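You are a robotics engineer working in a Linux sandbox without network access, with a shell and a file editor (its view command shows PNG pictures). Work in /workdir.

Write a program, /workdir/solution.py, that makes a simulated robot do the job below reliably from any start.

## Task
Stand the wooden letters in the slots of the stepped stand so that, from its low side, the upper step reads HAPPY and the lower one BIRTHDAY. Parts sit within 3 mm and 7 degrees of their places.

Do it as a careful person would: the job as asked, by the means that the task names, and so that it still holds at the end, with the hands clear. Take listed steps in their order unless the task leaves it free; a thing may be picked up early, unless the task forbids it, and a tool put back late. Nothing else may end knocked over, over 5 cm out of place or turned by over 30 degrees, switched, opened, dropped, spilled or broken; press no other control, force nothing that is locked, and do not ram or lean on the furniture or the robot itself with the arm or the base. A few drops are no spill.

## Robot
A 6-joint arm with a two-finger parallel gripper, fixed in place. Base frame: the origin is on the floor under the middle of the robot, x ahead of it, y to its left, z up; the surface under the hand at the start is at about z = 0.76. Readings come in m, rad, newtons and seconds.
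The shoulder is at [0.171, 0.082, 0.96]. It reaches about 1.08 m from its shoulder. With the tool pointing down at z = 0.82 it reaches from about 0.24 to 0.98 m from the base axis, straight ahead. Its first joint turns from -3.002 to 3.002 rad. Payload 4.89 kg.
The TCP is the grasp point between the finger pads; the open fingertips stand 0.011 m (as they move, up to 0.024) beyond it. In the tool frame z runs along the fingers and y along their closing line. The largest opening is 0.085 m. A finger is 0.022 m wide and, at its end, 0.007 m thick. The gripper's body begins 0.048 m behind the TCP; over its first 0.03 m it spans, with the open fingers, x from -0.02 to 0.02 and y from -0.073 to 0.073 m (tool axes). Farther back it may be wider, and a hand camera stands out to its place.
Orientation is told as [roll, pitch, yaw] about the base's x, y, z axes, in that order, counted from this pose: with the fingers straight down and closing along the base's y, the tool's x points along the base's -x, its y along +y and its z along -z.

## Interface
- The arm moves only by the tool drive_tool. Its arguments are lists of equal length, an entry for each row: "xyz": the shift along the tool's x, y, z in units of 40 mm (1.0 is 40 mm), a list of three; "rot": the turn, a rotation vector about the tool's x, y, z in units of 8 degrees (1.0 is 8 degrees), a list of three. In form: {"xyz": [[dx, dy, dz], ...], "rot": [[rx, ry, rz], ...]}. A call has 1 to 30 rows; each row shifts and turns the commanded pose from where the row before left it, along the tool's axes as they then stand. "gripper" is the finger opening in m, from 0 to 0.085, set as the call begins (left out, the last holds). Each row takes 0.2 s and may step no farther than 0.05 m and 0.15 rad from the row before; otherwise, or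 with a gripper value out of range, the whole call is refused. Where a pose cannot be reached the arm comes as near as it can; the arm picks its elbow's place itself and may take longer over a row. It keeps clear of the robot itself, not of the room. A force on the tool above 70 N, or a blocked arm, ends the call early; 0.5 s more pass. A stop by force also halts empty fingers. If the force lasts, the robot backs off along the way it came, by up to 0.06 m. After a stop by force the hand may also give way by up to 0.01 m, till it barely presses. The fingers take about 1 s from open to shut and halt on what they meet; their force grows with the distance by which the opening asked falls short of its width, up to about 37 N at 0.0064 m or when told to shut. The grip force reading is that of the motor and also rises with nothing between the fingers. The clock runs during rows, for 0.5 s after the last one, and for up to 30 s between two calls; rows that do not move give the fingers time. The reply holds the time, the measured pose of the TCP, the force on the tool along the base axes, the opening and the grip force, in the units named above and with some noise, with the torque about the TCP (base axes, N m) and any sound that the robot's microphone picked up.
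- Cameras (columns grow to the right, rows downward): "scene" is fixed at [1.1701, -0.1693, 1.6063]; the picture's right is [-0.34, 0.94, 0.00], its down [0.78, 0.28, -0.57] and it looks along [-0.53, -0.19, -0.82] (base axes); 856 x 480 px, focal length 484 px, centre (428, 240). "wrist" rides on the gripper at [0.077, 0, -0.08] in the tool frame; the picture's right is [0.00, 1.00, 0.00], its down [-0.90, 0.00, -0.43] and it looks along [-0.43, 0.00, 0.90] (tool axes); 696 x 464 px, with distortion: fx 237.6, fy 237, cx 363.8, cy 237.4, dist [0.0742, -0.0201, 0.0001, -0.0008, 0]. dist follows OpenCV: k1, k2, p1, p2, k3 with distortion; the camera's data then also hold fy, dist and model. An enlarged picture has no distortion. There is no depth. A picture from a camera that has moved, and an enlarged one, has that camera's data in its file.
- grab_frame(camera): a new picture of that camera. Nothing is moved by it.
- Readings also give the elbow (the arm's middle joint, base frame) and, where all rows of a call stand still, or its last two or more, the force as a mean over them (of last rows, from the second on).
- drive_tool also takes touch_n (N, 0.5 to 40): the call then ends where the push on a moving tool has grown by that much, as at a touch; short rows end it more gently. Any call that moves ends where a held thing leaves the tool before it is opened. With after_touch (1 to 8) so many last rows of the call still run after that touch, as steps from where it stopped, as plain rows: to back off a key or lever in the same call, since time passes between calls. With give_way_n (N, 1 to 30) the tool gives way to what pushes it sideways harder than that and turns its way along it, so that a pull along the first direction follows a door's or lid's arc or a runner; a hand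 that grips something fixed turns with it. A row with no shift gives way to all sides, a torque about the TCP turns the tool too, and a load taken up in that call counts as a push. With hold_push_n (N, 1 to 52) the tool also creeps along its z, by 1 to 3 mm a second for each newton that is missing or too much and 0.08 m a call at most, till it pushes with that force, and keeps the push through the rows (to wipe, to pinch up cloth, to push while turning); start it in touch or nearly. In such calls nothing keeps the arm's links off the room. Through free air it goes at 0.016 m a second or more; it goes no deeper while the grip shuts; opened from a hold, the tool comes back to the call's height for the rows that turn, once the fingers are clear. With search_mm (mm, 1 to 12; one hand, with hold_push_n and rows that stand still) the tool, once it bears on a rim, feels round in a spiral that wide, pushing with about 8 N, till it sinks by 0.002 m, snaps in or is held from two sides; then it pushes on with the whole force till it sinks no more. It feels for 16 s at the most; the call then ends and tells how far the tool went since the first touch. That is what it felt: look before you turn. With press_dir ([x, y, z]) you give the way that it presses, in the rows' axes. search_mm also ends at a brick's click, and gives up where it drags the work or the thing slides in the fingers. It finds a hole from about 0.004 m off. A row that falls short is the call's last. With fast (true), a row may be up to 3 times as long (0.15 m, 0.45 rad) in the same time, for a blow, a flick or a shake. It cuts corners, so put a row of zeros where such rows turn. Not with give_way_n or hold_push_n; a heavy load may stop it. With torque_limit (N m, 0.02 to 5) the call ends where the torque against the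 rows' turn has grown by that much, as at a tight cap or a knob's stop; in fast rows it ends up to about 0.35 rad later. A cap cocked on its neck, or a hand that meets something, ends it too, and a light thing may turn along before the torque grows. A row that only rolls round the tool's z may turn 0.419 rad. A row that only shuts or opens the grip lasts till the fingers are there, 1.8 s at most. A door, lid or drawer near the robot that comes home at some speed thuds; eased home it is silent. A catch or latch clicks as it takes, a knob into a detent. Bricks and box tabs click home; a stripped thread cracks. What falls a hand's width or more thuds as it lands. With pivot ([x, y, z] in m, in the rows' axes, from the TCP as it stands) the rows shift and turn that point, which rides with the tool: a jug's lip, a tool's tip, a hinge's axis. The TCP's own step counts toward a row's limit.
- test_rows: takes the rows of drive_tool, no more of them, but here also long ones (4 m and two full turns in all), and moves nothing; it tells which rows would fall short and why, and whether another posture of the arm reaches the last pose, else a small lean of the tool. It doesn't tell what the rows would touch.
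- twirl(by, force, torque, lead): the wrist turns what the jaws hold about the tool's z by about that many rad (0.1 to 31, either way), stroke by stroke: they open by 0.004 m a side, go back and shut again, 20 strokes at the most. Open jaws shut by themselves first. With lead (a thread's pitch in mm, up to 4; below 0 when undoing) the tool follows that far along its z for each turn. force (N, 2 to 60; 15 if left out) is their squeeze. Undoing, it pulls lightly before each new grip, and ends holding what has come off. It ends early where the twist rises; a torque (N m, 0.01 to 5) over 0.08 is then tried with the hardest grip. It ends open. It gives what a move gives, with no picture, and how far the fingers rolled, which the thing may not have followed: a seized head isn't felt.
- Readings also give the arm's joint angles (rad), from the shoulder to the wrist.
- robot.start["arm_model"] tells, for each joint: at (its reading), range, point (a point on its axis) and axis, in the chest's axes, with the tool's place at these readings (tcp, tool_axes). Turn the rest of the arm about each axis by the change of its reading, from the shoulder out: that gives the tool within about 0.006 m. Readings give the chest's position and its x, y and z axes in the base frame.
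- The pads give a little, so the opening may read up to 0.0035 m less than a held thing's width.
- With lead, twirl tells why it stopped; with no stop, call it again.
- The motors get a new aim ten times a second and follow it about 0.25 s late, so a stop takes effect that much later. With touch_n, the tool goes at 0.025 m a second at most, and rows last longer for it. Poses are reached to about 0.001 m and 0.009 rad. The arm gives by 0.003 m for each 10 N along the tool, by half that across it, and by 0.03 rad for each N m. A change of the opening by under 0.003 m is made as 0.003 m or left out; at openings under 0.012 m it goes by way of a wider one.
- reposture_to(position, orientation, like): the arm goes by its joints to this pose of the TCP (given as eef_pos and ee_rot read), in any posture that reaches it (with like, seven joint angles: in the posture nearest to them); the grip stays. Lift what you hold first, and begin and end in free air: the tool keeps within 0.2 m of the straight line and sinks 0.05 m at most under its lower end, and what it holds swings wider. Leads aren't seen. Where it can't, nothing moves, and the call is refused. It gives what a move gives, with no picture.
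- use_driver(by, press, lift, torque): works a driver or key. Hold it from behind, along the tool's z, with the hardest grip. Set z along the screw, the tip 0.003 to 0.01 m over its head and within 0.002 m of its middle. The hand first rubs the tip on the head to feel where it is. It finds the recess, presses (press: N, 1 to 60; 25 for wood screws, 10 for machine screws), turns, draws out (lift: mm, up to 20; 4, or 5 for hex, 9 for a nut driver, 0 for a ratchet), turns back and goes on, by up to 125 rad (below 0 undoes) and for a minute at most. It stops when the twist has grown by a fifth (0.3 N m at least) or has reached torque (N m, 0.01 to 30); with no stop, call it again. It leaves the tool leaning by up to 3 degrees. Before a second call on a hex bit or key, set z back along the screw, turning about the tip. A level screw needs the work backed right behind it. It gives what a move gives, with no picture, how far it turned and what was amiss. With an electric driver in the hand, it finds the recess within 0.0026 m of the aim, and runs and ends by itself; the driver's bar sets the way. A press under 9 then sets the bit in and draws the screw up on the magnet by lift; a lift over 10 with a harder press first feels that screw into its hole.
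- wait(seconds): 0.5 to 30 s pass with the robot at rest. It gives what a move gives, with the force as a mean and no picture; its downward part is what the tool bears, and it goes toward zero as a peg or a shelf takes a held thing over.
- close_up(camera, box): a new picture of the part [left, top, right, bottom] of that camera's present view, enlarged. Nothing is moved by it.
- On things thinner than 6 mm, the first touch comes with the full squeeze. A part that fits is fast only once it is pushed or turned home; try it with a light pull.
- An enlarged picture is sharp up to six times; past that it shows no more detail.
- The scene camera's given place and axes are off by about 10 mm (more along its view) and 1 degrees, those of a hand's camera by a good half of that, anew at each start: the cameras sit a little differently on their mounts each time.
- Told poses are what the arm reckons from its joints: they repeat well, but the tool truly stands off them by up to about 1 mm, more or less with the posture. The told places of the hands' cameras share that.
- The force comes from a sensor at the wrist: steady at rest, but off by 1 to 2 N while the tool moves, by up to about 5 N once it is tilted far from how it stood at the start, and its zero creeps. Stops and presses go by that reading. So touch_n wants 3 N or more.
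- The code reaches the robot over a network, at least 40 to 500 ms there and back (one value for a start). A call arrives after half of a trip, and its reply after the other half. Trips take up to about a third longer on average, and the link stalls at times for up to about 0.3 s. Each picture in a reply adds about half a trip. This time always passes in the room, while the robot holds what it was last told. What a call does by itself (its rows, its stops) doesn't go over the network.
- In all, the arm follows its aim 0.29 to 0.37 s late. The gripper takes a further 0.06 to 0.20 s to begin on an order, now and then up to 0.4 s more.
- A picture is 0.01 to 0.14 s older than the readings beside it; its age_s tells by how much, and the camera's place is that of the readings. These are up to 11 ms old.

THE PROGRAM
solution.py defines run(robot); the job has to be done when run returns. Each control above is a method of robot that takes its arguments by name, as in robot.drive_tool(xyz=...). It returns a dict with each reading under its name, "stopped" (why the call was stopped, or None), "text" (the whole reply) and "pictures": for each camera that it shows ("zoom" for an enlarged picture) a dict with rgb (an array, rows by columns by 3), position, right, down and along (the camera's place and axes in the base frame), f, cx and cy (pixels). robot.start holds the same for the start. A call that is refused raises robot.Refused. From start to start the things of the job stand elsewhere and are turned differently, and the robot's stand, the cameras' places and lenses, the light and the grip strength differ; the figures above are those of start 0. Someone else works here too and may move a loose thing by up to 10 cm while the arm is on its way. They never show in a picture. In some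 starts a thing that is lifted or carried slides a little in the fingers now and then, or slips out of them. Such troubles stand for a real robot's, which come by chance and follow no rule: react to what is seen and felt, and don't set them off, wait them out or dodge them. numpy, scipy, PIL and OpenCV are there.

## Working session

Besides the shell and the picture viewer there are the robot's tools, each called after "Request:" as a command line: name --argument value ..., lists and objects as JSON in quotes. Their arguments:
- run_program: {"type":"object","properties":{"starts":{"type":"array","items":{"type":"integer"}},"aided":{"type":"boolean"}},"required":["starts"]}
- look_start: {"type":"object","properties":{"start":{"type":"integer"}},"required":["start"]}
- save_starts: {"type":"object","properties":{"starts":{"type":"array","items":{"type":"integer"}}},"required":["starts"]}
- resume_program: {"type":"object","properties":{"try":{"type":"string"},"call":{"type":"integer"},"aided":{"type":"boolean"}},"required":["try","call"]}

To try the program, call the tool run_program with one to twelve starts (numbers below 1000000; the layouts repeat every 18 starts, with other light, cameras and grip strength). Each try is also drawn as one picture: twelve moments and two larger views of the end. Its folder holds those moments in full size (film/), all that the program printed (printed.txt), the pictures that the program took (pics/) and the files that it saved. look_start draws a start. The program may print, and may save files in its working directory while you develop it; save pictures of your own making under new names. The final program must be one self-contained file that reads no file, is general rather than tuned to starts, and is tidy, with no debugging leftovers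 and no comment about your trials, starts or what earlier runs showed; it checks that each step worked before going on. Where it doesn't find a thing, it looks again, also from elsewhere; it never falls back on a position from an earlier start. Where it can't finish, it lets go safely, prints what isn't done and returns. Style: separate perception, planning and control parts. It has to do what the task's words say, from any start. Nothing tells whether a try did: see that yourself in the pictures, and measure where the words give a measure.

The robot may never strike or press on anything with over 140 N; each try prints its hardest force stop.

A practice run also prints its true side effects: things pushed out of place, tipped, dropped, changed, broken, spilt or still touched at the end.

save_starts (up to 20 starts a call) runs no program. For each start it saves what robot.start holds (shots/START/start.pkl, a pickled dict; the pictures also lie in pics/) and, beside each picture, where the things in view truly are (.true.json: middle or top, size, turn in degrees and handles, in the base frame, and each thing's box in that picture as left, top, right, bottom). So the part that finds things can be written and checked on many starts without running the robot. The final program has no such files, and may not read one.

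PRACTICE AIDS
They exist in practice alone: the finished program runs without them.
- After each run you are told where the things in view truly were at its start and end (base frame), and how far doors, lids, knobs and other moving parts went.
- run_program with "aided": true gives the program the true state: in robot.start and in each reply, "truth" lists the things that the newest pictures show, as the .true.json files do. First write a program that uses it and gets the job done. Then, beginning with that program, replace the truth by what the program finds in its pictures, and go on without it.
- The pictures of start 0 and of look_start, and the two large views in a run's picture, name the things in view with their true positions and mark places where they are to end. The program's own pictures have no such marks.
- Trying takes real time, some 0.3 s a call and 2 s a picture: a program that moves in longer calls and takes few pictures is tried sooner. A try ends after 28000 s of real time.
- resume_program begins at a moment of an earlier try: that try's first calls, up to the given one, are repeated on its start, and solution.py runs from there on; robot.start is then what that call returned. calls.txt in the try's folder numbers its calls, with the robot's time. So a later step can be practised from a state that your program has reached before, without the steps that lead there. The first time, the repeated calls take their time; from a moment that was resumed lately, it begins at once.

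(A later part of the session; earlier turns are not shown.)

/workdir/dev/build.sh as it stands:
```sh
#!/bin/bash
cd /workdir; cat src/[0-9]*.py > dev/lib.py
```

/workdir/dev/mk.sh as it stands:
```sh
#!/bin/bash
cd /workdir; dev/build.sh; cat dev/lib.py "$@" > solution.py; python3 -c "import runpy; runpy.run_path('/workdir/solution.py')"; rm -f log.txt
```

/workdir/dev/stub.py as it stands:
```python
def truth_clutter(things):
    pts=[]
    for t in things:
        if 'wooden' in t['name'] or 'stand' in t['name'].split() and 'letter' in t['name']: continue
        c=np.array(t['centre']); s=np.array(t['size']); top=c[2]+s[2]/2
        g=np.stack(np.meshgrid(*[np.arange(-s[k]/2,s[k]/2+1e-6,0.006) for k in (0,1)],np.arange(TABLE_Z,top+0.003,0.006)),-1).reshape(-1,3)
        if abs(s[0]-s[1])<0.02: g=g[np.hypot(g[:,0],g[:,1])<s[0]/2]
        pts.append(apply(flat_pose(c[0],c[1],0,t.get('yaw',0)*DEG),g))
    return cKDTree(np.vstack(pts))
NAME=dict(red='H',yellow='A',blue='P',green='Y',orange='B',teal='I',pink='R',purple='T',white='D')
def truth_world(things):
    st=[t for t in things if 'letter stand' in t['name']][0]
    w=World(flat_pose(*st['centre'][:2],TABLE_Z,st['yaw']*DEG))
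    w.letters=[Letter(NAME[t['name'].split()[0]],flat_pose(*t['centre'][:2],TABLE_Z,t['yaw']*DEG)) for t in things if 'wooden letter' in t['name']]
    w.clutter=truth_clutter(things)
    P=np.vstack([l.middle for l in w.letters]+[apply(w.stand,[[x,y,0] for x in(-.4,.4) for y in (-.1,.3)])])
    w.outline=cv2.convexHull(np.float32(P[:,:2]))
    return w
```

```bash
cd /workdir && cat src/70_arm.py src/80_job.py
```

```text
# ======================================================================================
# Control
# ======================================================================================

class Setback(Exception):
    """A step did not go as planned."""


class Arm:
    """Moves the tool and works the fingers, and checks where they got to."""
    ROW_SHIFT, ROW_TURN, MAX_ROWS, TOUCH_N = 0.04, 8 * DEG, 30, 5

    def __init__(self, robot):
        self.robot, self.reading = robot, robot.start
        self.kinematics = Kinematics(robot.start)

    @property
    def pose(self):
        rotation = Rotation.from_euler("xyz", self.reading["ee_rot"]).as_matrix()
        return make_pose(rotation @ TOOL_DOWN, self.reading["eef_pos"])

    @property
    def opening(self):
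        return float(np.clip(self.reading["grip_width"], 0, MAX_OPENING))

    def drive(self, poses, **options):
        """Runs through the poses from where the tool stands. Returns why it stopped early, or None."""
        steps = [inverse(a) @ b for a, b in zip([self.pose] + poses, poses)]
        for first in range(0, len(steps), self.MAX_ROWS):
            rows = steps[first:first + self.MAX_ROWS]
            self.reading = self.robot.drive_tool(
                xyz=[(row[:3, 3] / self.ROW_SHIFT).tolist() for row in rows],
                rot=[(turn_vector(row[:3, :3]) / self.ROW_TURN).tolist() for row in rows], **options)
            if self.reading["stopped"]:
                return self.reading["stopped"]
        return None

    def move(self, *stations, stride=0.04, within=8 * MM):
        """Goes in straight lines through the stations and ends at the last one."""
        goal = stations[-1]
        for _ in range(3):
            poses = [self.pose]
            for station in stations:
                poses += self.kinematics.line(poses[-1], station, stride) + [station] * 2
            stop = self.drive(poses[1:])
            if stop:
                raise Setback(f"the arm {stop.split(';')[0]}")
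            distance, angle = pose_gap(self.pose, goal)
            if distance < within and angle < 0.01 + 3 * within:
                return
            stations = [goal]
        if distance > within + 2 * MM or angle > 0.04:
            raise Setback("the arm did not get to where it was sent")

    def feel_towards(self, goal, stride):
        """Creeps to the goal and stops at a touch. Returns why it stopped early, or None."""
        return self.drive(self.kinematics.line(self.pose, goal, stride), touch_n=self.TOUCH_N)

    def shift_by(self, offset):
        """A small correction. The arm makes no steps under a millimetre, so it goes by whole ones."""
        steps = np.trunc(offset / MM + 0.45 * np.sign(offset))
        if steps.any():
            self.drive([shifted(self.pose, steps * MM)] * 2)
        return steps.any()

    def grip(self, opening):
        self.drive([self.pose] * 3, gripper=float(min(opening, MAX_OPENING)))

    def wiggle_down(self, radius):
        """Presses down lightly and goes once round a small square, so that what is held finds its way in."""
        square = np.array([(0, 0), (1, 0), (1, 1), (0, 1), (-1, 1), (-1, 0), (-1, -1), (0, -1), (1, -1), (1, 0), (0, 0)])
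        self.drive([shifted(self.pose, np.r_[corner * radius, 0]) for corner in square],
                   hold_push_n=self.TOUCH_N, press_dir=(-UP @ self.pose[:3, :3]).tolist())


class HandCamera:
    """Takes views with the camera on the wrist."""

    def __init__(self, arm):
        self.arm, self.mount = arm, Mount()
        self.lens = arm.robot.start["pictures"]["wrist"]
        self.size = np.array(np.shape(self.lens["rgb"])[1::-1])
        self.in_tool = inverse(arm.pose) @ told_camera(self.lens)

    def crop(self, centre, zoom):
        half = self.size / 2 / zoom
        centre = np.clip(centre, half, self.size - half)
        box = [int(round(edge)) for edge in (*(centre - half), *(centre + half))]
        picture = self.arm.robot.close_up(camera="wrist", box=box)["pictures"]["zoom"]
        hand = finger_boxes(self.arm.opening + 7 * MM) + HAND_BODY[:1]
        return View(picture, self.mount, [box.grown(3 * MM).placed(self.arm.pose) for box in hand])

    def wide(self):
        return self.crop(self.size / 2, 1)

    def panorama(self):
        """The whole view, and enlarged halves of its part above the fingers."""
        return [self.wide()] + [self.crop(self.size * (side, 0.3), 2) for side in (0.27, 0.75)]

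    def close_on(self, point, span):
        """A view of a point that takes in about this span from top to bottom."""
        local = apply(inverse(self.arm.pose @ self.in_tool @ self.mount.offset), point)
        ray = local[:2] / max(local[2], 0.01)
        k1, k2 = self.lens.get("dist", (0, 0))[:2]
        bulge = 1 + k1 * min(ray @ ray, 2) + k2 * min(ray @ ray, 2) ** 2
        zoom = self.size[1] / (self.lens["f"] * span / max(local[2], 0.01))
        return self.crop(ray * bulge * self.lens["f"] + (self.lens["cx"], self.lens["cy"]), np.clip(zoom, 1, 6))


# ======================================================================================
# The job
# ======================================================================================

class Scout:
    """Moves the hand's camera about to build the world and keep it true."""
    HEIGHT = TABLE_Z + 0.35
    # The overview poses: bearing (degrees) and distance from the base, both counted from a centre's, and outward lean.
    TOUR = [(48, -0.22, 0), (16, -0.22, 0), (-16, -0.22, 0), (-48, -0.22, 0),
            (-38, -0.02, 10), (-13, -0.02, 10), (13, -0.02, 10), (38, -0.02, 10)]

    def __init__(self, arm, camera):
        self.arm, self.camera = arm, camera
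        self.world = self.planner = None

    def polar(self, point):
        """A point's bearing from the arm's base, and its distance as far as that suits an overview."""
        x, y, _ = point - self.arm.kinematics.base
        return np.array([np.arctan2(y, x), np.clip(np.hypot(x, y), 0.66, 0.76)])

    def fly_to(self, bearing, distance, lean=0.0, roll=0.0):
        """Goes to a pose high over the table. Returns False if it cannot be reached."""
        outward = np.array([np.cos(bearing), np.sin(bearing), 0])
        axes = turn(np.cross(outward, UP) * lean) @ turn(UP * (bearing + roll)) @ TOOL_DOWN
        goal = make_pose(axes, self.arm.kinematics.base * (1, 1, 0) + outward * distance + UP * self.HEIGHT)
        if not self.arm.kinematics.reaches(goal):
            return False
        try:
            if self.planner:
                self.travel(goal)
            else:
                self.arm.move(raised(self.arm.pose, max(0, self.HEIGHT - 0.03 - self.arm.pose[2, 3])), goal)
        except Setback as setback:
            print(f"A viewpoint is left out: {setback}.")
            return False
        return True

    def travel(self, goal):
        stations = self.planner.route(self.arm.pose, goal, self.arm.opening)
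        if stations is None:
            raise Setback("there is no clear way for the hand")
        self.arm.move(*stations)

    def tour(self, bearing, distance):
        return [view for aside, outward, lean in self.TOUR
                if self.fly_to(bearing + aside * DEG, distance + outward, lean * DEG) for view in self.camera.panorama()]

    @staticmethod
    def stand_in(views):
        for view in views:
            support, pose = find_stand(view)
            if support > 0.65:
                return flat_pose(*pose[:2, 3], TABLE_Z, yaw_of(pose))
        return None

    def survey(self):
        """Finds the stand, calibrates the hand's camera on it, and finds the letters and all that is in the way."""
        rough = self.stand_in([View(self.arm.robot.start["pictures"]["scene"], Mount())])
        ahead = self.polar((self.arm.pose if rough is None else rough)[:3, 3])
        for aside in (0, 8, 50, -50):
            views = self.tour(*ahead + (aside * DEG, 0))
            guess = self.stand_in(views[::3][1:] + views[:1])
            if guess is None:
                continue
            bearing, distance = self.polar(guess[:3, 3])
            for roll, lean in ((90, 0), (145, 20), (-90, 20), (-150, 0)):
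                if self.fly_to(bearing, distance - 0.003 * lean, lean * DEG, roll * DEG):
                    views.append(self.camera.close_on(guess[:3, 3], 0.4))
            telling = [view for view in views if view.shows(apply(guess, STAND.points)).mean() > 0.4]
            stand = calibrate(telling, guess)
            if np.mean([edge_support(STAND, stand, [view]) > 0.55 for view in telling]) > 0.85:
                break
        else:
            raise Setback("the stand was not found")
        self.camera.mount.table_rgb = table_colour(telling, stand)
        self.world = World(stand)
        find_missing(self.world, views, table_area(stand[:3, 3], 0.7, 5 * MM), [standing_sightings])
        map_table(views, self.world)
        self.planner = Planner(self.world, self.arm.kinematics)

    def track_stand(self, views):
        """Follows small shifts of the stand. Returns False if it is in view but not where it was."""
        if len(edge_matches(STAND, self.world.stand, views, self.world.letter_boxes())) < 40:
            return True
        support, pose = follow_stand(views, self.world)
        if support > 0.5:
            self.world.move_stand(pose)
        return support > 0.5

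    def update(self, views, centre, reach):
        """Brings the world in line with fresh views, and looks for lost letters within reach of a centre."""
        world = self.world
        clearest = sorted(views, key=lambda view: -view.shows(apply(world.stand, STAND.points)).mean())[:4]
        if not self.track_stand(clearest) and (guess := self.stand_in(clearest)) is not None:
            world.move_stand(guess)
            self.track_stand(clearest)
        for letter in list(world.letters):
            chosen = best_views(views, letter.middle, near(world.boxes(letter), letter.middle))
            chosen = [view for view in chosen if view.scale_at(letter.middle) > 600]
            if len(chosen) > 1:
                score, letter.pose = recheck_letter(letter, chosen, world)
                world.note_seat(letter)
                if score < LIKELY:
                    world.lose(letter)
        area = table_area(np.r_[centre[:2], world.table_z], reach, 5 * MM)
        find_missing(world, views, area, [seated_sightings, standing_sightings, fallen_sightings])

    def look_round(self, point):
        """Looks closely, and from all sides, at the table round a point."""
        centre, views = np.r_[point[:2], self.world.table_z + 0.03], []
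        for pose in self.planner.viewpoints(centre, self.camera.in_tool, 0.32, 4):
            self.travel(pose)
            views += [self.camera.wide(), self.camera.close_on(centre, 0.3)]
        self.update(views, centre, 0.3)

    def look_everywhere(self, aside, outward):
        centre = self.world.stand[:3, 3]
        views = self.tour(*self.polar(centre) + (aside * DEG, outward))
        self.update(views, centre, 0.7)
        if not self.world.lost and all(letter.confirmed for letter in self.world.letters):
            map_table(views, self.world)


class Handler:
    """Takes up, carries and puts down one letter at a time, and checks each step."""
    SEATED = 3 * MM

    def __init__(self, scout):
        self.scout, self.arm, self.camera = scout, scout.arm, scout.camera
        self.world, self.planner = scout.world, scout.planner
        self.held = self.grip = self.span = None

    def transfer(self, move):
        self.pick(move)
        if move.slot:
            self.insert(move.slot, move.target)
        else:
            self.set_down(move.target)

    def sight(self, letter):
        """Takes a close look at a letter under the hand and corrects its pose."""
        score, pose = refine_letter(letter, self.camera.close_on(letter.middle, 0.1), self.world.boxes(letter))
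        if score < max(0.55 - 0.1 * letter.poor_sights, 0.35):
            letter.poor_sights += 1
            raise Setback(f"the {letter.glyph} is not where it should be")
        letter.pose = pose

    def pick(self, move):
        letter, grasp = move.letter, move.grasp
        self.arm.grip(move.opening)
        self.scout.travel(self.planner.above(letter.pose @ grasp.tool, Planner.HOVER))
        self.sight(letter)
        tool = letter.pose @ grasp.tool
        letter.balks.append(tool[:3, 2])
        if self.planner.room_at(tool, grasp.span, move.opening, letter) < 0:
            raise Setback(f"there is no room to take the {letter.glyph}")
        self.arm.move(self.planner.above(tool, Planner.HOVER - 10 * MM), within=1.5 * MM)
        if self.arm.feel_towards(tool, 4 * MM):
            raise Setback(f"the fingers met something on the way to the {letter.glyph}")
        self.arm.grip(0)
        if abs(self.arm.opening - grasp.span) > 4 * MM:
            self.arm.grip(move.opening)
            raise Setback(f"the fingers did not close on the {letter.glyph} as planned")
        # The pads centre and square the letter; along them it stays where it was.
        off = inverse(tool) @ self.arm.pose
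        along_pads = make_pose(turn(turn_vector(off[:3, :3]) * (0, 1, 0)), off[:3, 3] * (1, 0, 1))
        self.held, self.span, self.grip = letter, grasp.span, inverse(grasp.tool @ along_pads)
        letter.slot, letter.poor_sights, letter.balks = None, 0, []
        self.look_at_held(unit(np.cross(tool[:3, 1], UP)), (-12, 12), least=0)

    def check_hold(self):
        self.held.pose = self.arm.pose @ self.grip
        if self.arm.opening < 5 * MM:
            raise Setback(f"the {self.held.glyph} has slipped out of the fingers")

    def look_at_held(self, direction=None, distances_mm=(0, 16), least=1.5 * MM):
        """Finds how far the letter has slid between the pads: downwards, unless another direction is given."""
        self.check_hold()
        letter, across = self.held, self.arm.pose[:3, 1]
        direction = unit(across * across[2] - UP) if direction is None else direction
        view = self.camera.close_on(letter.middle, 0.085)
        score, pose = refine_along(letter, direction, distances_mm, view, self.world.boxes(letter))
        if score > 0.35 and pose_gap(pose, letter.pose)[0] > least:
            letter.pose, self.grip = pose, inverse(self.arm.pose) @ pose

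    def height_over(self, target):
        self.check_hold()
        return self.held.pose[2, 3] - target[2, 3]

    def carry(self, target):
        """Lifts the held letter and brings it over its target."""
        goal = raised(target @ inverse(self.grip), Planner.HOVER)
        stations = self.planner.route(self.arm.pose, goal, self.span, self.held, self.grip)
        if stations is None:
            raise Setback(f"there is no clear way for the {self.held.glyph}")
        self.arm.move(*stations[:-1], stride=0.03)
        self.look_at_held()

    def line_up(self, target, height):
        """Brings the held letter straight over its target and feels its way down to a height above it."""
        tool = target @ inverse(self.grip)
        if self.planner.gap([tool], hand_solid(round(self.span, 3)), self.held) < 0:
            raise Setback(f"the {self.held.glyph} sits too badly in the fingers")
        over = raised(tool, max(height, self.arm.pose[2, 3] - tool[2, 3]))
        if np.greater(pose_gap(self.arm.pose, over), (2.5 * MM, DEG)).any():
            self.arm.move(over, stride=0.02, within=2 * MM)
        self.arm.feel_towards(raised(tool, height), 4 * MM)
        self.check_hold()

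    def lower_onto(self, target):
        """Goes straight down till the held letter meets something. Returns how far it then is above its target."""
        self.arm.feel_towards(raised(self.arm.pose, -max(self.height_over(target), 0) - 2 * MM), 2 * MM)
        return self.height_over(target)

    def enter(self, seat):
        """Lowers the held letter into its slot. Returns False if it stays on the rim."""
        self.line_up(seat, SLOT_DEPTH + 5 * MM)
        for _ in range(3):
            if not self.arm.shift_by((seat - self.arm.pose @ self.grip)[:3, 3] * (1, 1, 0)):
                break
        if self.lower_onto(seat) > self.SEATED:
            self.look_at_held()
        for radius in (MM, 2 * MM, 2 * MM):
            if self.SEATED < self.height_over(seat) < SLOT_DEPTH + 1.5 * MM:
                self.arm.wiggle_down(radius)
                self.lower_onto(seat)
        return self.height_over(seat) < self.SEATED

    def release(self):
        self.check_hold()
        self.arm.grip(self.arm.opening + Planner.RELEASE)
        self.held = None
        self.arm.move(self.planner.above(self.arm.pose, Planner.HOVER), stride=0.015)

    def insert(self, slot, target):
        letter, in_stand = self.held, inverse(self.world.stand) @ target

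        def sight_seat():
            view = self.camera.close_on(slot.seat(self.world.stand)[:3, 3] + UP * SLOT_DEPTH, 0.2)
            if not self.scout.track_stand([view]):
                raise Setback("the stand is not where it was")
            return self.world.stand @ in_stand, view

        for _ in range(3):
            self.carry(self.world.stand @ in_stand)
            if self.enter(sight_seat()[0]):
                break
        else:
            raise Setback(f"the {letter.glyph} does not go into its slot")
        self.release()
        letter.pose, view = sight_seat()
        score, letter.pose = refine_along(letter, UP, (0, 14), view, self.world.boxes(letter))
        self.world.note_seat(letter)
        if score < 0.4 or letter.slot is not slot:
            raise Setback(f"the {letter.glyph} does not seem to sit in its slot")

    def set_down(self, target):
        letter = self.held
        letter.parkings += 1
        self.carry(target)
        self.line_up(target, 12 * MM)
        if self.lower_onto(raised(target, -2 * MM)) > 5 * MM:
            self.look_at_held()
        if self.height_over(target) > 8 * MM:
            raise Setback(f"the {letter.glyph} met something above the table")
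        self.release()
        letter.pose = target
        self.sight(letter)

    def free_hand(self):
        """Sets down whatever is still held, and lifts the hand clear."""
        if self.held is not None:
            self.arm.grip(0)
            try:
                self.check_hold()
                move = self.planner.onto_table(self.held, [(0, Grasp(inverse(self.grip), self.span, 0), self.span)])
                if move:
                    self.set_down(move.target)
            except Setback as setback:
                print(f"Setback: {setback}.")
        if self.held is not None:
            if self.arm.opening > 5 * MM:
                self.arm.feel_towards(raised(self.arm.pose, self.world.table_z + 0.03 - self.arm.pose[2, 3]), 3 * MM)
            self.arm.grip(self.span + Planner.RELEASE)
            self.world.lose(self.held)
            self.held = None
        self.arm.move(*self.planner.way_up(self.arm.pose, self.world.table_z + 0.2, False), stride=0.02)


class Job:
    """Works through the letters, and starts afresh from what it sees whenever a step goes wrong."""
    MAX_STEPS = 80
    SEARCHES = [(8, -0.06), (-8, 0.04), (25, -0.03), (-25, 0.0)]

    def __init__(self, robot):
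        self.arm = Arm(robot)
        self.scout = Scout(self.arm, HandCamera(self.arm))
        self.handler = self.trouble_at = None
        self.searches, self.inspected = 0, True

    def work(self):
        self.scout.survey()
        self.handler = Handler(self.scout)
        for _ in range(self.MAX_STEPS):
            try:
                if not (self.look_again() or self.move_next()):
                    return
            except Setback as setback:
                print(f"Setback: {setback}.")
                self.trouble_at = self.arm.pose[:3, 3]

    def look_again(self):
        """Clears up the most pressing doubt about where the letters are. Returns False if there is none."""
        world = self.scout.world
        doubtful = [letter for letter in world.letters if not letter.confirmed]
        if self.trouble_at is not None:
            self.handler.free_hand()
            self.scout.look_round(self.trouble_at)
            self.trouble_at = None
        elif doubtful:
            doubtful[0].confirmed = True
            self.scout.look_round(doubtful[0].middle)
        elif world.lost and self.searches < len(self.SEARCHES):
            self.searches += 1
            self.scout.look_everywhere(*self.SEARCHES[self.searches - 1])
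        else:
            self.searches *= bool(world.lost)
            return False
        return True

    def move_next(self):
        """Moves one letter, or inspects the stand when one of its steps is done. Returns False at the end."""
        world, move = self.scout.world, self.scout.planner.next_move()
        upper_begun = any(letter.slot and letter.slot.upper for letter in world.letters)
        if not self.inspected and (move is None or (move.slot and move.slot.upper and not upper_begun)):
            self.inspected = True
            self.scout.look_round(world.stand[:3, 3])
        elif move is None:
            return False
        else:
            self.inspected = False
            try:
                self.handler.transfer(move)
            except Setback:
                move.letter.setbacks += 1
                raise
        return True

    def finish(self):
        """Leaves the hand empty and clear, and tells what is not done."""
        if self.handler:
            try:
                self.handler.free_hand()
            except (Setback, self.arm.robot.Refused) as reason:
                print(f"The hand could not be lifted clear: {reason}.")
        undone = self.scout.world.open_slots() if self.handler else SLOTS
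        for slot in undone:
            print(f"Not done: the {slot.glyph} on the {'upper' if slot.upper else 'lower'} step.")
        if not undone:
            print("The stand reads HAPPY BIRTHDAY.")


def run(robot):
    job = Job(robot)
    try:
        job.work()
    except (Setback, robot.Refused) as reason:
        print(f"Stopped: {reason}.")
    job.finish()
```

```bash
cd /workdir && cat dev/t_plan.py dev/t_all.py dev/hook.py dev/drop.py; ls -la /tmp/world*.pkl | head -20
```

```text
from ds import *
exec(open('/workdir/dev/stub.py').read())
for i in map(int,sys.argv[1:]) if sys.argv[1:] else range(18):
    D=load(i); w=pickle.load(open(f'/tmp/world{i}.pkl','rb')); K=Kinematics(D['start']); P=Planner(w,K); t=time.time(); log=[]; cur=make_pose(TOOL_DOWN,D['start']['eef_pos'])
    for n in range(20):
        m=P.next_move()
        if m is None: break
        a,b=m.letter.pose@m.grasp.tool,m.target@m.grasp.tool
        r0=P.route(cur,raised(a,P.HOVER),m.opening); r1=P.route(a,raised(b,P.HOVER),m.grasp.span,m.letter,inverse(m.grasp.tool))
        log.append(f"{m.letter.glyph}{'' if m.slot else '*'}{'' if m.grasp.by_faces else 'w'}{np.degrees(np.arccos(min(1,-a[2,2]))):.0f}/{m.cost:.1f}"+('' if r0 else '!r0')+(f"@{max(s[2,3] for s in r1)-.76:.2f}"[:1]+f"{(max(s[2,3] for s in r1)-.76)*100:.0f}" if r1 else '!r1'))
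        m.letter.pose=m.target; m.letter.slot=m.slot; cur=raised(b,P.HOVER)
    print(i,len(w.letters),'left',len(w.open_slots()),round(time.time()-t),' '.join(log))
from ds import *
cal=pickle.load(open('/workdir/dev/cal.pkl','rb'))
for i in map(int,sys.argv[1:]):
    D=load(i); V,wm,sm=views(D); T,wm.offset=cal[i]; L=true_letters(D); t=time.time()
    W=[v for v in V if v.tag[0] in('tile','stand','wide')]; wm.table_rgb=table_colour(W,T); w=World(T)
    S=[]
    def rec(*a):
        out=list(standing_sightings(*a)); S.extend(out); return out
    def good(l):
        return any(g==l.glyph and pose_gap(q,l.pose)[0]<0.004 and (pose_gap(q,l.pose)[1]<0.1 or g in SYMMETRIC and pose_gap(q,l.pose)[1]>3.04) for g,q in L)
    find_missing(w,W,table_area(T[:3,3],0.7,0.005),[rec]); t1=time.time()
    print(i,round(t1-t),'missing',w.missing(),'bad',[l.glyph for l in w.letters if not good(l)],'low',[(l.glyph,round(s*100)) for s,l in S if good(l) and s<0.62],'false',[(l.glyph,round(s*100)) for s,l in S if s>0.42 and not good(l)],flush=True)
    w=World(T)
    for g,q in L: w.add(Letter(g,q))
    map_table(W,w); pickle.dump(w,open(f'/tmp/world{i}.pkl','wb'))


# ---- development hook: logs the steps and compares with the truth where it is given
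import pickle, time
LOG=open('log.txt','w'); JOB=[]; T0=time.time()
def say(*a): _print(round(JOB[0].arm.reading['clock']),*a,file=LOG,flush=True)
_print=print
def print(*a,**k):
    _print(*a,**k)
    if 'file' not in k: say('>>',*a)
def wrap(owner,name,after):
    f=owner[name] if isinstance(owner,dict) else getattr(owner,name)
    def g(*a,**k):
        r=f(*a,**k); after(r,*a,**k); return r
    if isinstance(owner,dict): owner[name]=g
    else: setattr(owner,name,g)
G=globals()
def delta(a,b):
    d=inverse(a)@b; m=apply(d,LETTER_MIDDLE)-LETTER_MIDDLE; return ' '.join(f'{v:.1f}' for v in m*1000)+' | '+' '.join(f'{v:.1f}' for v in turn_vector(d[:3,:3])/DEG)
def tell(l): return (l.glyph,np.int32(apply(inverse(JOB[0].scout.world.stand),l.middle)*1000).tolist(),round(np.arccos(np.clip(l.pose[2,2],-1,1))/DEG),round(np.arcsin(np.clip(l.pose[2,1],-1,1))/DEG))
wrap(G,'refine_along',lambda r,l,d,ds,view,o: say('  along',ds[1],l.glyph,round(r[0],2),delta(l.pose,r[1])))
wrap(G,'refine_letter',lambda r,l,view,o: say('  sight',l.glyph,round(r[0],2),delta(l.pose,r[1])))
RE=[]
wrap(G,'recheck_letter',lambda r,l,views,w: RE.append(f'{l.glyph}{round(r[0]*100)}'+(f'({delta(l.pose,r[1])})' if np.greater(pose_gap(l.pose,r[1]),(2.5*MM,4*DEG)).any() else '')))
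wrap(G,'follow_stand',lambda r,views,w: say('  stand',round(r[0],2),delta(w.stand,r[1])))
wrap(G,'calibrate',lambda r,views,guess: say('calibrated',len(views),np.round(r[:3,3],4),round(yaw_of(r)/DEG,2),np.round(np.percentile([edge_support(STAND,r,[v]) for v in views],[0,15,50]),2)))
def _logged(f):
    def g(glyph,views,area,world):
        out=list(f(glyph,views,area,world))
        if world.clutter is not None: say('  ',f.__name__[:6],[(round(float(s),2),*tell(l)) for s,l in out if s>0.3])
        else: RE.append(glyph+'/'.join(str(round(s*100)) for s,l in out))
        return out
    return g
for _n in ('seated_sightings','standing_sightings','fallen_sightings'): G[_n]=_logged(G[_n])
def _found(r,w,views,area,f):
    say('LOOKED',len(views),' '.join(RE),'missing',w.missing(),[tell(l) for l in w.loose() if not l.upright]); RE.clear()
wrap(G,'find_missing',_found)
def _move(m,p):
    if m: say('MOVE',m.letter.glyph,'slot' if m.slot else 'park' if m.target[2,2]>0.9 else 'lay',round(m.grasp.span*1000),'tilt',round(np.arccos(min(1,-(m.letter.pose@m.grasp.tool)[2,2]))/DEG),'cost',round(m.cost,1),np.round(m.letter.middle,3),'real',round(time.time()-T0))
    else: say('NO MOVE',[tell(l) for l in p.world.loose()],'real',round(time.time()-T0))
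    if not m and p.world.loose(): pickle.dump(p.world,open(f'world{round(JOB[0].arm.reading["clock"])}.pkl','wb')) if False else np.save(f'world{round(JOB[0].arm.reading["clock"])}.npy',dict(stand=p.world.stand,letters=[(l.glyph,l.pose) for l in p.world.letters],clutter=p.world.clutter.data,outline=p.world.outline),allow_pickle=True)
wrap(Planner,'next_move',_move)
wrap(Handler,'lower_onto',lambda r,j,target: say('  lower',round(r*1000,1),delta(target,j.arm.pose@j.grip)))
wrap(Arm,'wiggle_down',lambda r,a,radius: say('  WIGGLE',radius*1000))
wrap(Job,'__init__',lambda r,j,robot: JOB.append(j))

# ---- development only: lets letters go on the way, to practise the recovery
RNG=[]; DROPS={}
_carry=Handler.carry
def carry(self,target):
    if not RNG: RNG.append(np.random.default_rng(int(abs(self.world.stand[0,3])*1e7)))
    rng=RNG[0]; l=self.held
    if DROPS.get(id(l),0)==0 and len(DROPS)<13:
        DROPS[id(l)]=1
        if rng.random()<DROP_SHARE:
            goal=raised(target@inverse(self.grip),Planner.HOVER)
            st=self.planner.route(self.arm.pose,goal,self.span,l,self.grip)
            poses=[self.arm.pose]
            for s in st[:-1]: poses+=self.arm.kinematics.line(poses[-1],s,0.03)+[s]*2
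            poses=poses[1:]; k=int(rng.integers(1,len(poses)))
            self.arm.drive(poses[:k]); self.arm.drive((poses[k:]+[poses[-1]]*4)[:4],gripper=self.span+0.006)
            self.arm.grip(0)
            say('DROP',l.glyph,k,len(poses),np.round(apply(inverse(self.world.stand),(poses[k]@self.grip)[:3,3])*1000))
            raise Setback('dropped for practice')
    _carry(self,target)
Handler.carry=carry
DROP_SHARE=0.45
NAME=dict(red='H',yellow='A',blue='P',green='Y',orange='B',teal='I',pink='R',purple='T',white='D')
TRUTH={}
_crop=HandCamera.crop
def crop(self,centre,zoom):
    rb=self.arm.robot; f=rb.close_up
    def g(**k):
        r=f(**k); TRUTH.setdefault('all',[]).extend(r.get('truth',[])); return r
    rb.close_up=g
    try: return _crop(self,centre,zoom)
    finally: rb.close_up=f
HandCamera.crop=crop
def _truth(r,sc,views,centre,reach):
    seen={}
    for t in TRUTH.pop('all',[])[-13*len(views):]:
        if 'wooden letter' in t['name']: seen[(t['name'],tuple(np.round(t['centre'],3)))]=t
    w=sc.world; out=[]
    for t in seen.values():
        g=NAME[t['name'].split()[0]]; c=np.array(t['centre'])
        d=min([np.linalg.norm(l.middle-c) for l in w.letters if l.glyph==g]+[9])
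        if d>0.004: out.append((g,np.round(apply(inverse(w.stand),c)*1000).tolist(),round(d*1000)))
    if out: say('TRUTH differs',out)
wrap(Scout,'update',_truth)
_update=Scout.look_round
def look_round(self,p): TRUTH.pop('all',None); _update(self,p)
Scout.look_round=look_round
-rw-r--r-- 1 agent agent 2215996 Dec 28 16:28 /tmp/world0.pkl
-rw-r--r-- 1 agent agent 1968348 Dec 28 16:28 /tmp/world1.pkl
-rw-r--r-- 1 agent agent 2337028 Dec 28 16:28 /tmp/world10.pkl
-rw-r--r-- 1 agent agent 3993170 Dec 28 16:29 /tmp/world11.pkl
-rw-r--r-- 1 agent agent 2282436 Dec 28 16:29 /tmp/world12.pkl
-rw-r--r-- 1 agent agent 2172812 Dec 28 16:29 /tmp/world13.pkl
-rw-r--r-- 1 agent agent 2132220 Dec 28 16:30 /tmp/world14.pkl
-rw-r--r-- 1 agent agent 2369652 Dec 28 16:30 /tmp/world15.pkl
-rw-r--r-- 1 agent agent 2164780 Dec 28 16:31 /tmp/world16.pkl
-rw-r--r-- 1 agent agent 2425284 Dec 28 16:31 /tmp/world17.pkl
-rw-r--r-- 1 agent agent 2169412 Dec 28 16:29 /tmp/world2.pkl
-rw-r--r-- 1 agent agent 2316316 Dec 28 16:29 /tmp/world3.pkl
-rw-r--r-- 1 agent agent 2166140 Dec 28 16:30 /tmp/world4.pkl
-rw-r--r-- 1 agent agent 2184700 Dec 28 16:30 /tmp/world5.pkl
-rw-r--r-- 1 agent agent 2346292 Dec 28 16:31 /tmp/world6.pkl
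-rw-r--r-- 1 agent agent 2499716 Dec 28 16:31 /tmp/world7.pkl
-rw-r--r-- 1 agent agent 2248844 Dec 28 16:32 /tmp/world8.pkl
-rw-r--r-- 1 agent agent 2165044 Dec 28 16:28 /tmp/world9.pkl
```

```bash
cd /workdir && dev/build.sh && cd dev && (OMP_NUM_THREADS=1 timeout 550 python3 t_plan.py 0 1 2 3 4 5 6 7 8 > /tmp/pa.txt 2>&1 & OMP_NUM_THREADS=1 timeout 550 python3 t_plan.py 9 10 11 12 13 14 15 16 17 > /tmp/pb.txt 2>&1; wait; cat /tmp/pa.txt /tmp/pb.txt)
```

```text
0 13 left 0 48 B0/0.6@15 Y0/1.0@14 H0/1.0@15 A0/1.2@15 I0/1.2@15 D0/1.3@15 T0/1.4@15 R0/1.4@15 H0/0.5@18 P0/0.7@18 A10/1.1@20 P0/1.4@20 Y20/1.9@20
1 13 left 0 38 B0/0.6@15 Y0/0.6@15 A0/1.0@15 H0/1.0@15 R0/1.2@14 I0/1.2@15 D0/1.4@15 T0/1.4@15 Y0/0.6@18 A0/0.6@18 H10/1.0@20 P10/1.1@20 P0/1.3@20
2 13 left 0 48 Y0/0.7@15 H0/1.1@15 T0/1.1@15 B0/0.9@15 A0/1.1@15 D0/1.4@15 I0/1.5@15 R0/1.3@15 P0/0.6@18 H0/0.7@20 P10/1.2@20 A30/4.6@20 Y*w30/2.2@13 Y10/1.1@20
3 13 left 0 38 Y0/0.6@15 B0/0.8@15 H0/1.1@15 I0/1.2@15 D0/1.3@15 R0/1.5@15 T0/1.9@15 A10/2.2@15 P0/0.7@18 H10/1.0@18 P10/1.1@20 A30/4.7@24 Y*40/2.6@13 Y10/1.1@20
4 13 left 0 38 B0/1.1@15 H0/1.1@15 Y0/0.7@15 T0/1.1@15 R0/1.3@15 D0/1.1@15 I0/1.3@15 A0/1.7@15 H0/0.6@18 P0/0.6@18 P10/1.1@20 A10/2.0@24 Y0/2.4@24
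5 13 left 0 37 B0/0.6@15 Y0/0.7@15 H0/1.0@15 A0/1.1@15 I0/1.2@15 D0/1.3@15 R0/1.4@20 T0/1.6@15 A0/0.5@18 Y0/0.6@18 H10/1.0@20 P10/1.2@20 P0/1.7@20
6 13 left 0 40 B0/0.7@14 Y0/0.9@15 T0/1.0@15 I0/1.2@15 H0/1.3@15 A0/1.2@15 R0/1.4@15 D0/1.5@15 P0/0.6@18 H10/1.0@18 P10/1.6@29 Y10/1.7@20 A30/4.6@20
7 13 left 0 40 B0/0.8@14 Y0/0.9@15 H0/1.1@15 A0/1.2@15 R0/1.2@14 T0/1.2@15 I0/1.3@15 D0/1.3@15 A0/0.6@18 P0/0.7@18 Y20/1.4@20 P0/1.9@20 H30/2.1@20
8 13 left 0 37 B0/0.6@15 Y0/1.0@15 D0/1.1@15 I0/1.1@15 H0/1.2@15 A0/1.3@15 R10/1.7@15 T20/2.9@18 H0/0.6@18 P0/0.7@18 P10/1.1@20 A10/2.0@24 Y*w30/2.4@14 Y10/1.0@20
9 13 left 0 48 Y0/0.8@15 B0/0.9@15 H0/1.1@15 A0/1.2@15 I0/1.2@15 T0/1.3@15 D0/2.1@15 R0/2.2@15 P0/0.5@18 H0/0.6@20 P10/0.9@20 Y10/1.1@20 A10/2.0@24
10 13 left 0 57 Y0/0.8@14 A0/1.0@15 T0/1.2@15 R0/1.2@15 D0/1.3@15 B0/0.8@15 I0/1.4@15 H0/1.9@15 P0/0.6@18 Y0/0.7@18 A10/1.0@20 P20/4.0@24 H*w15/1.7@13 H10/0.9@20
11 13 left 0 56 Y0/0.7@14 B0/0.8@15 A0/1.0@15 I0/1.3@15 H10/1.3@15 R0/1.7@15 D0/1.7@15 T*w30/2.6@24 T0/1.1@15 A0/0.5@18 P0/0.5@18 H10/1.0@20 P0/1.4@20 Y*w30/2.2@13 Y10/1.1@20
12 13 left 0 40 B0/0.6@15 Y0/1.0@14 A0/1.3@15 H0/1.3@15 R0/1.3@15 D0/1.5@15 T0/1.6@15 I30/4.6@18 Y0/0.5@18 P0/0.6@18 H0/0.6@18 P0/1.4@20 A20/2.6@24
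13 13 left 0 33 Y0/0.8@14 I0/1.1@15 H0/1.2@14 D0/1.6@15 B0/1.6@15 T10/1.8@15 A20/2.5@18 R20/3.1@18 P0/0.5@18 P10/0.9@20 A20/1.4@20 Y10/1.6@20 H30/4.6@20
14 13 left 0 25 B0/0.6@15 H0/1.0@14 A0/1.1@15 T0/1.4@15 R0/1.2@15 Y20/1.4@15 D0/1.6@18 I10/2.4@15 P0/0.6@18 H0/0.7@20 P10/1.0@20 Y10/1.1@20 A*40/1.6@12 A0/1.3@20
15 13 left 0 29 Y0/0.7@14 R0/1.1@15 H0/1.1@15 T0/1.2@15 D0/1.2@15 I0/1.3@15 A0/1.2@15 B50/3.8@18 P0/0.5@18 H0/0.6@18 Y20/1.1@18 P0/1.3@20 A*40/2.6@13 A0/1.3@20
16 13 left 0 52 B0/0.9@20 I0/1.0@15 A10/1.3@15 R0/1.2@15 T0/1.5@15 D0/1.5@15 H0/2.0@18 Y20/2.6@18 H0/0.6@18 P0/0.7@20 P10/1.2@20 Y30/5.8@24 A*w30/5.0@12 A0/1.1@20
17 13 left 0 46 Y0/0.8@15 B0/0.9@15 A0/1.1@15 H0/1.1@15 R0/1.1@14 D0/1.2@15 T0/1.3@15 I0/1.6@15 A0/0.6@18 Y0/0.7@18 H10/1.0@20 P10/1.1@20 P0/1.4@20
```

```bash
cd /workdir && dev/mk.sh dev/hook.py
```

```text
(no output)
```

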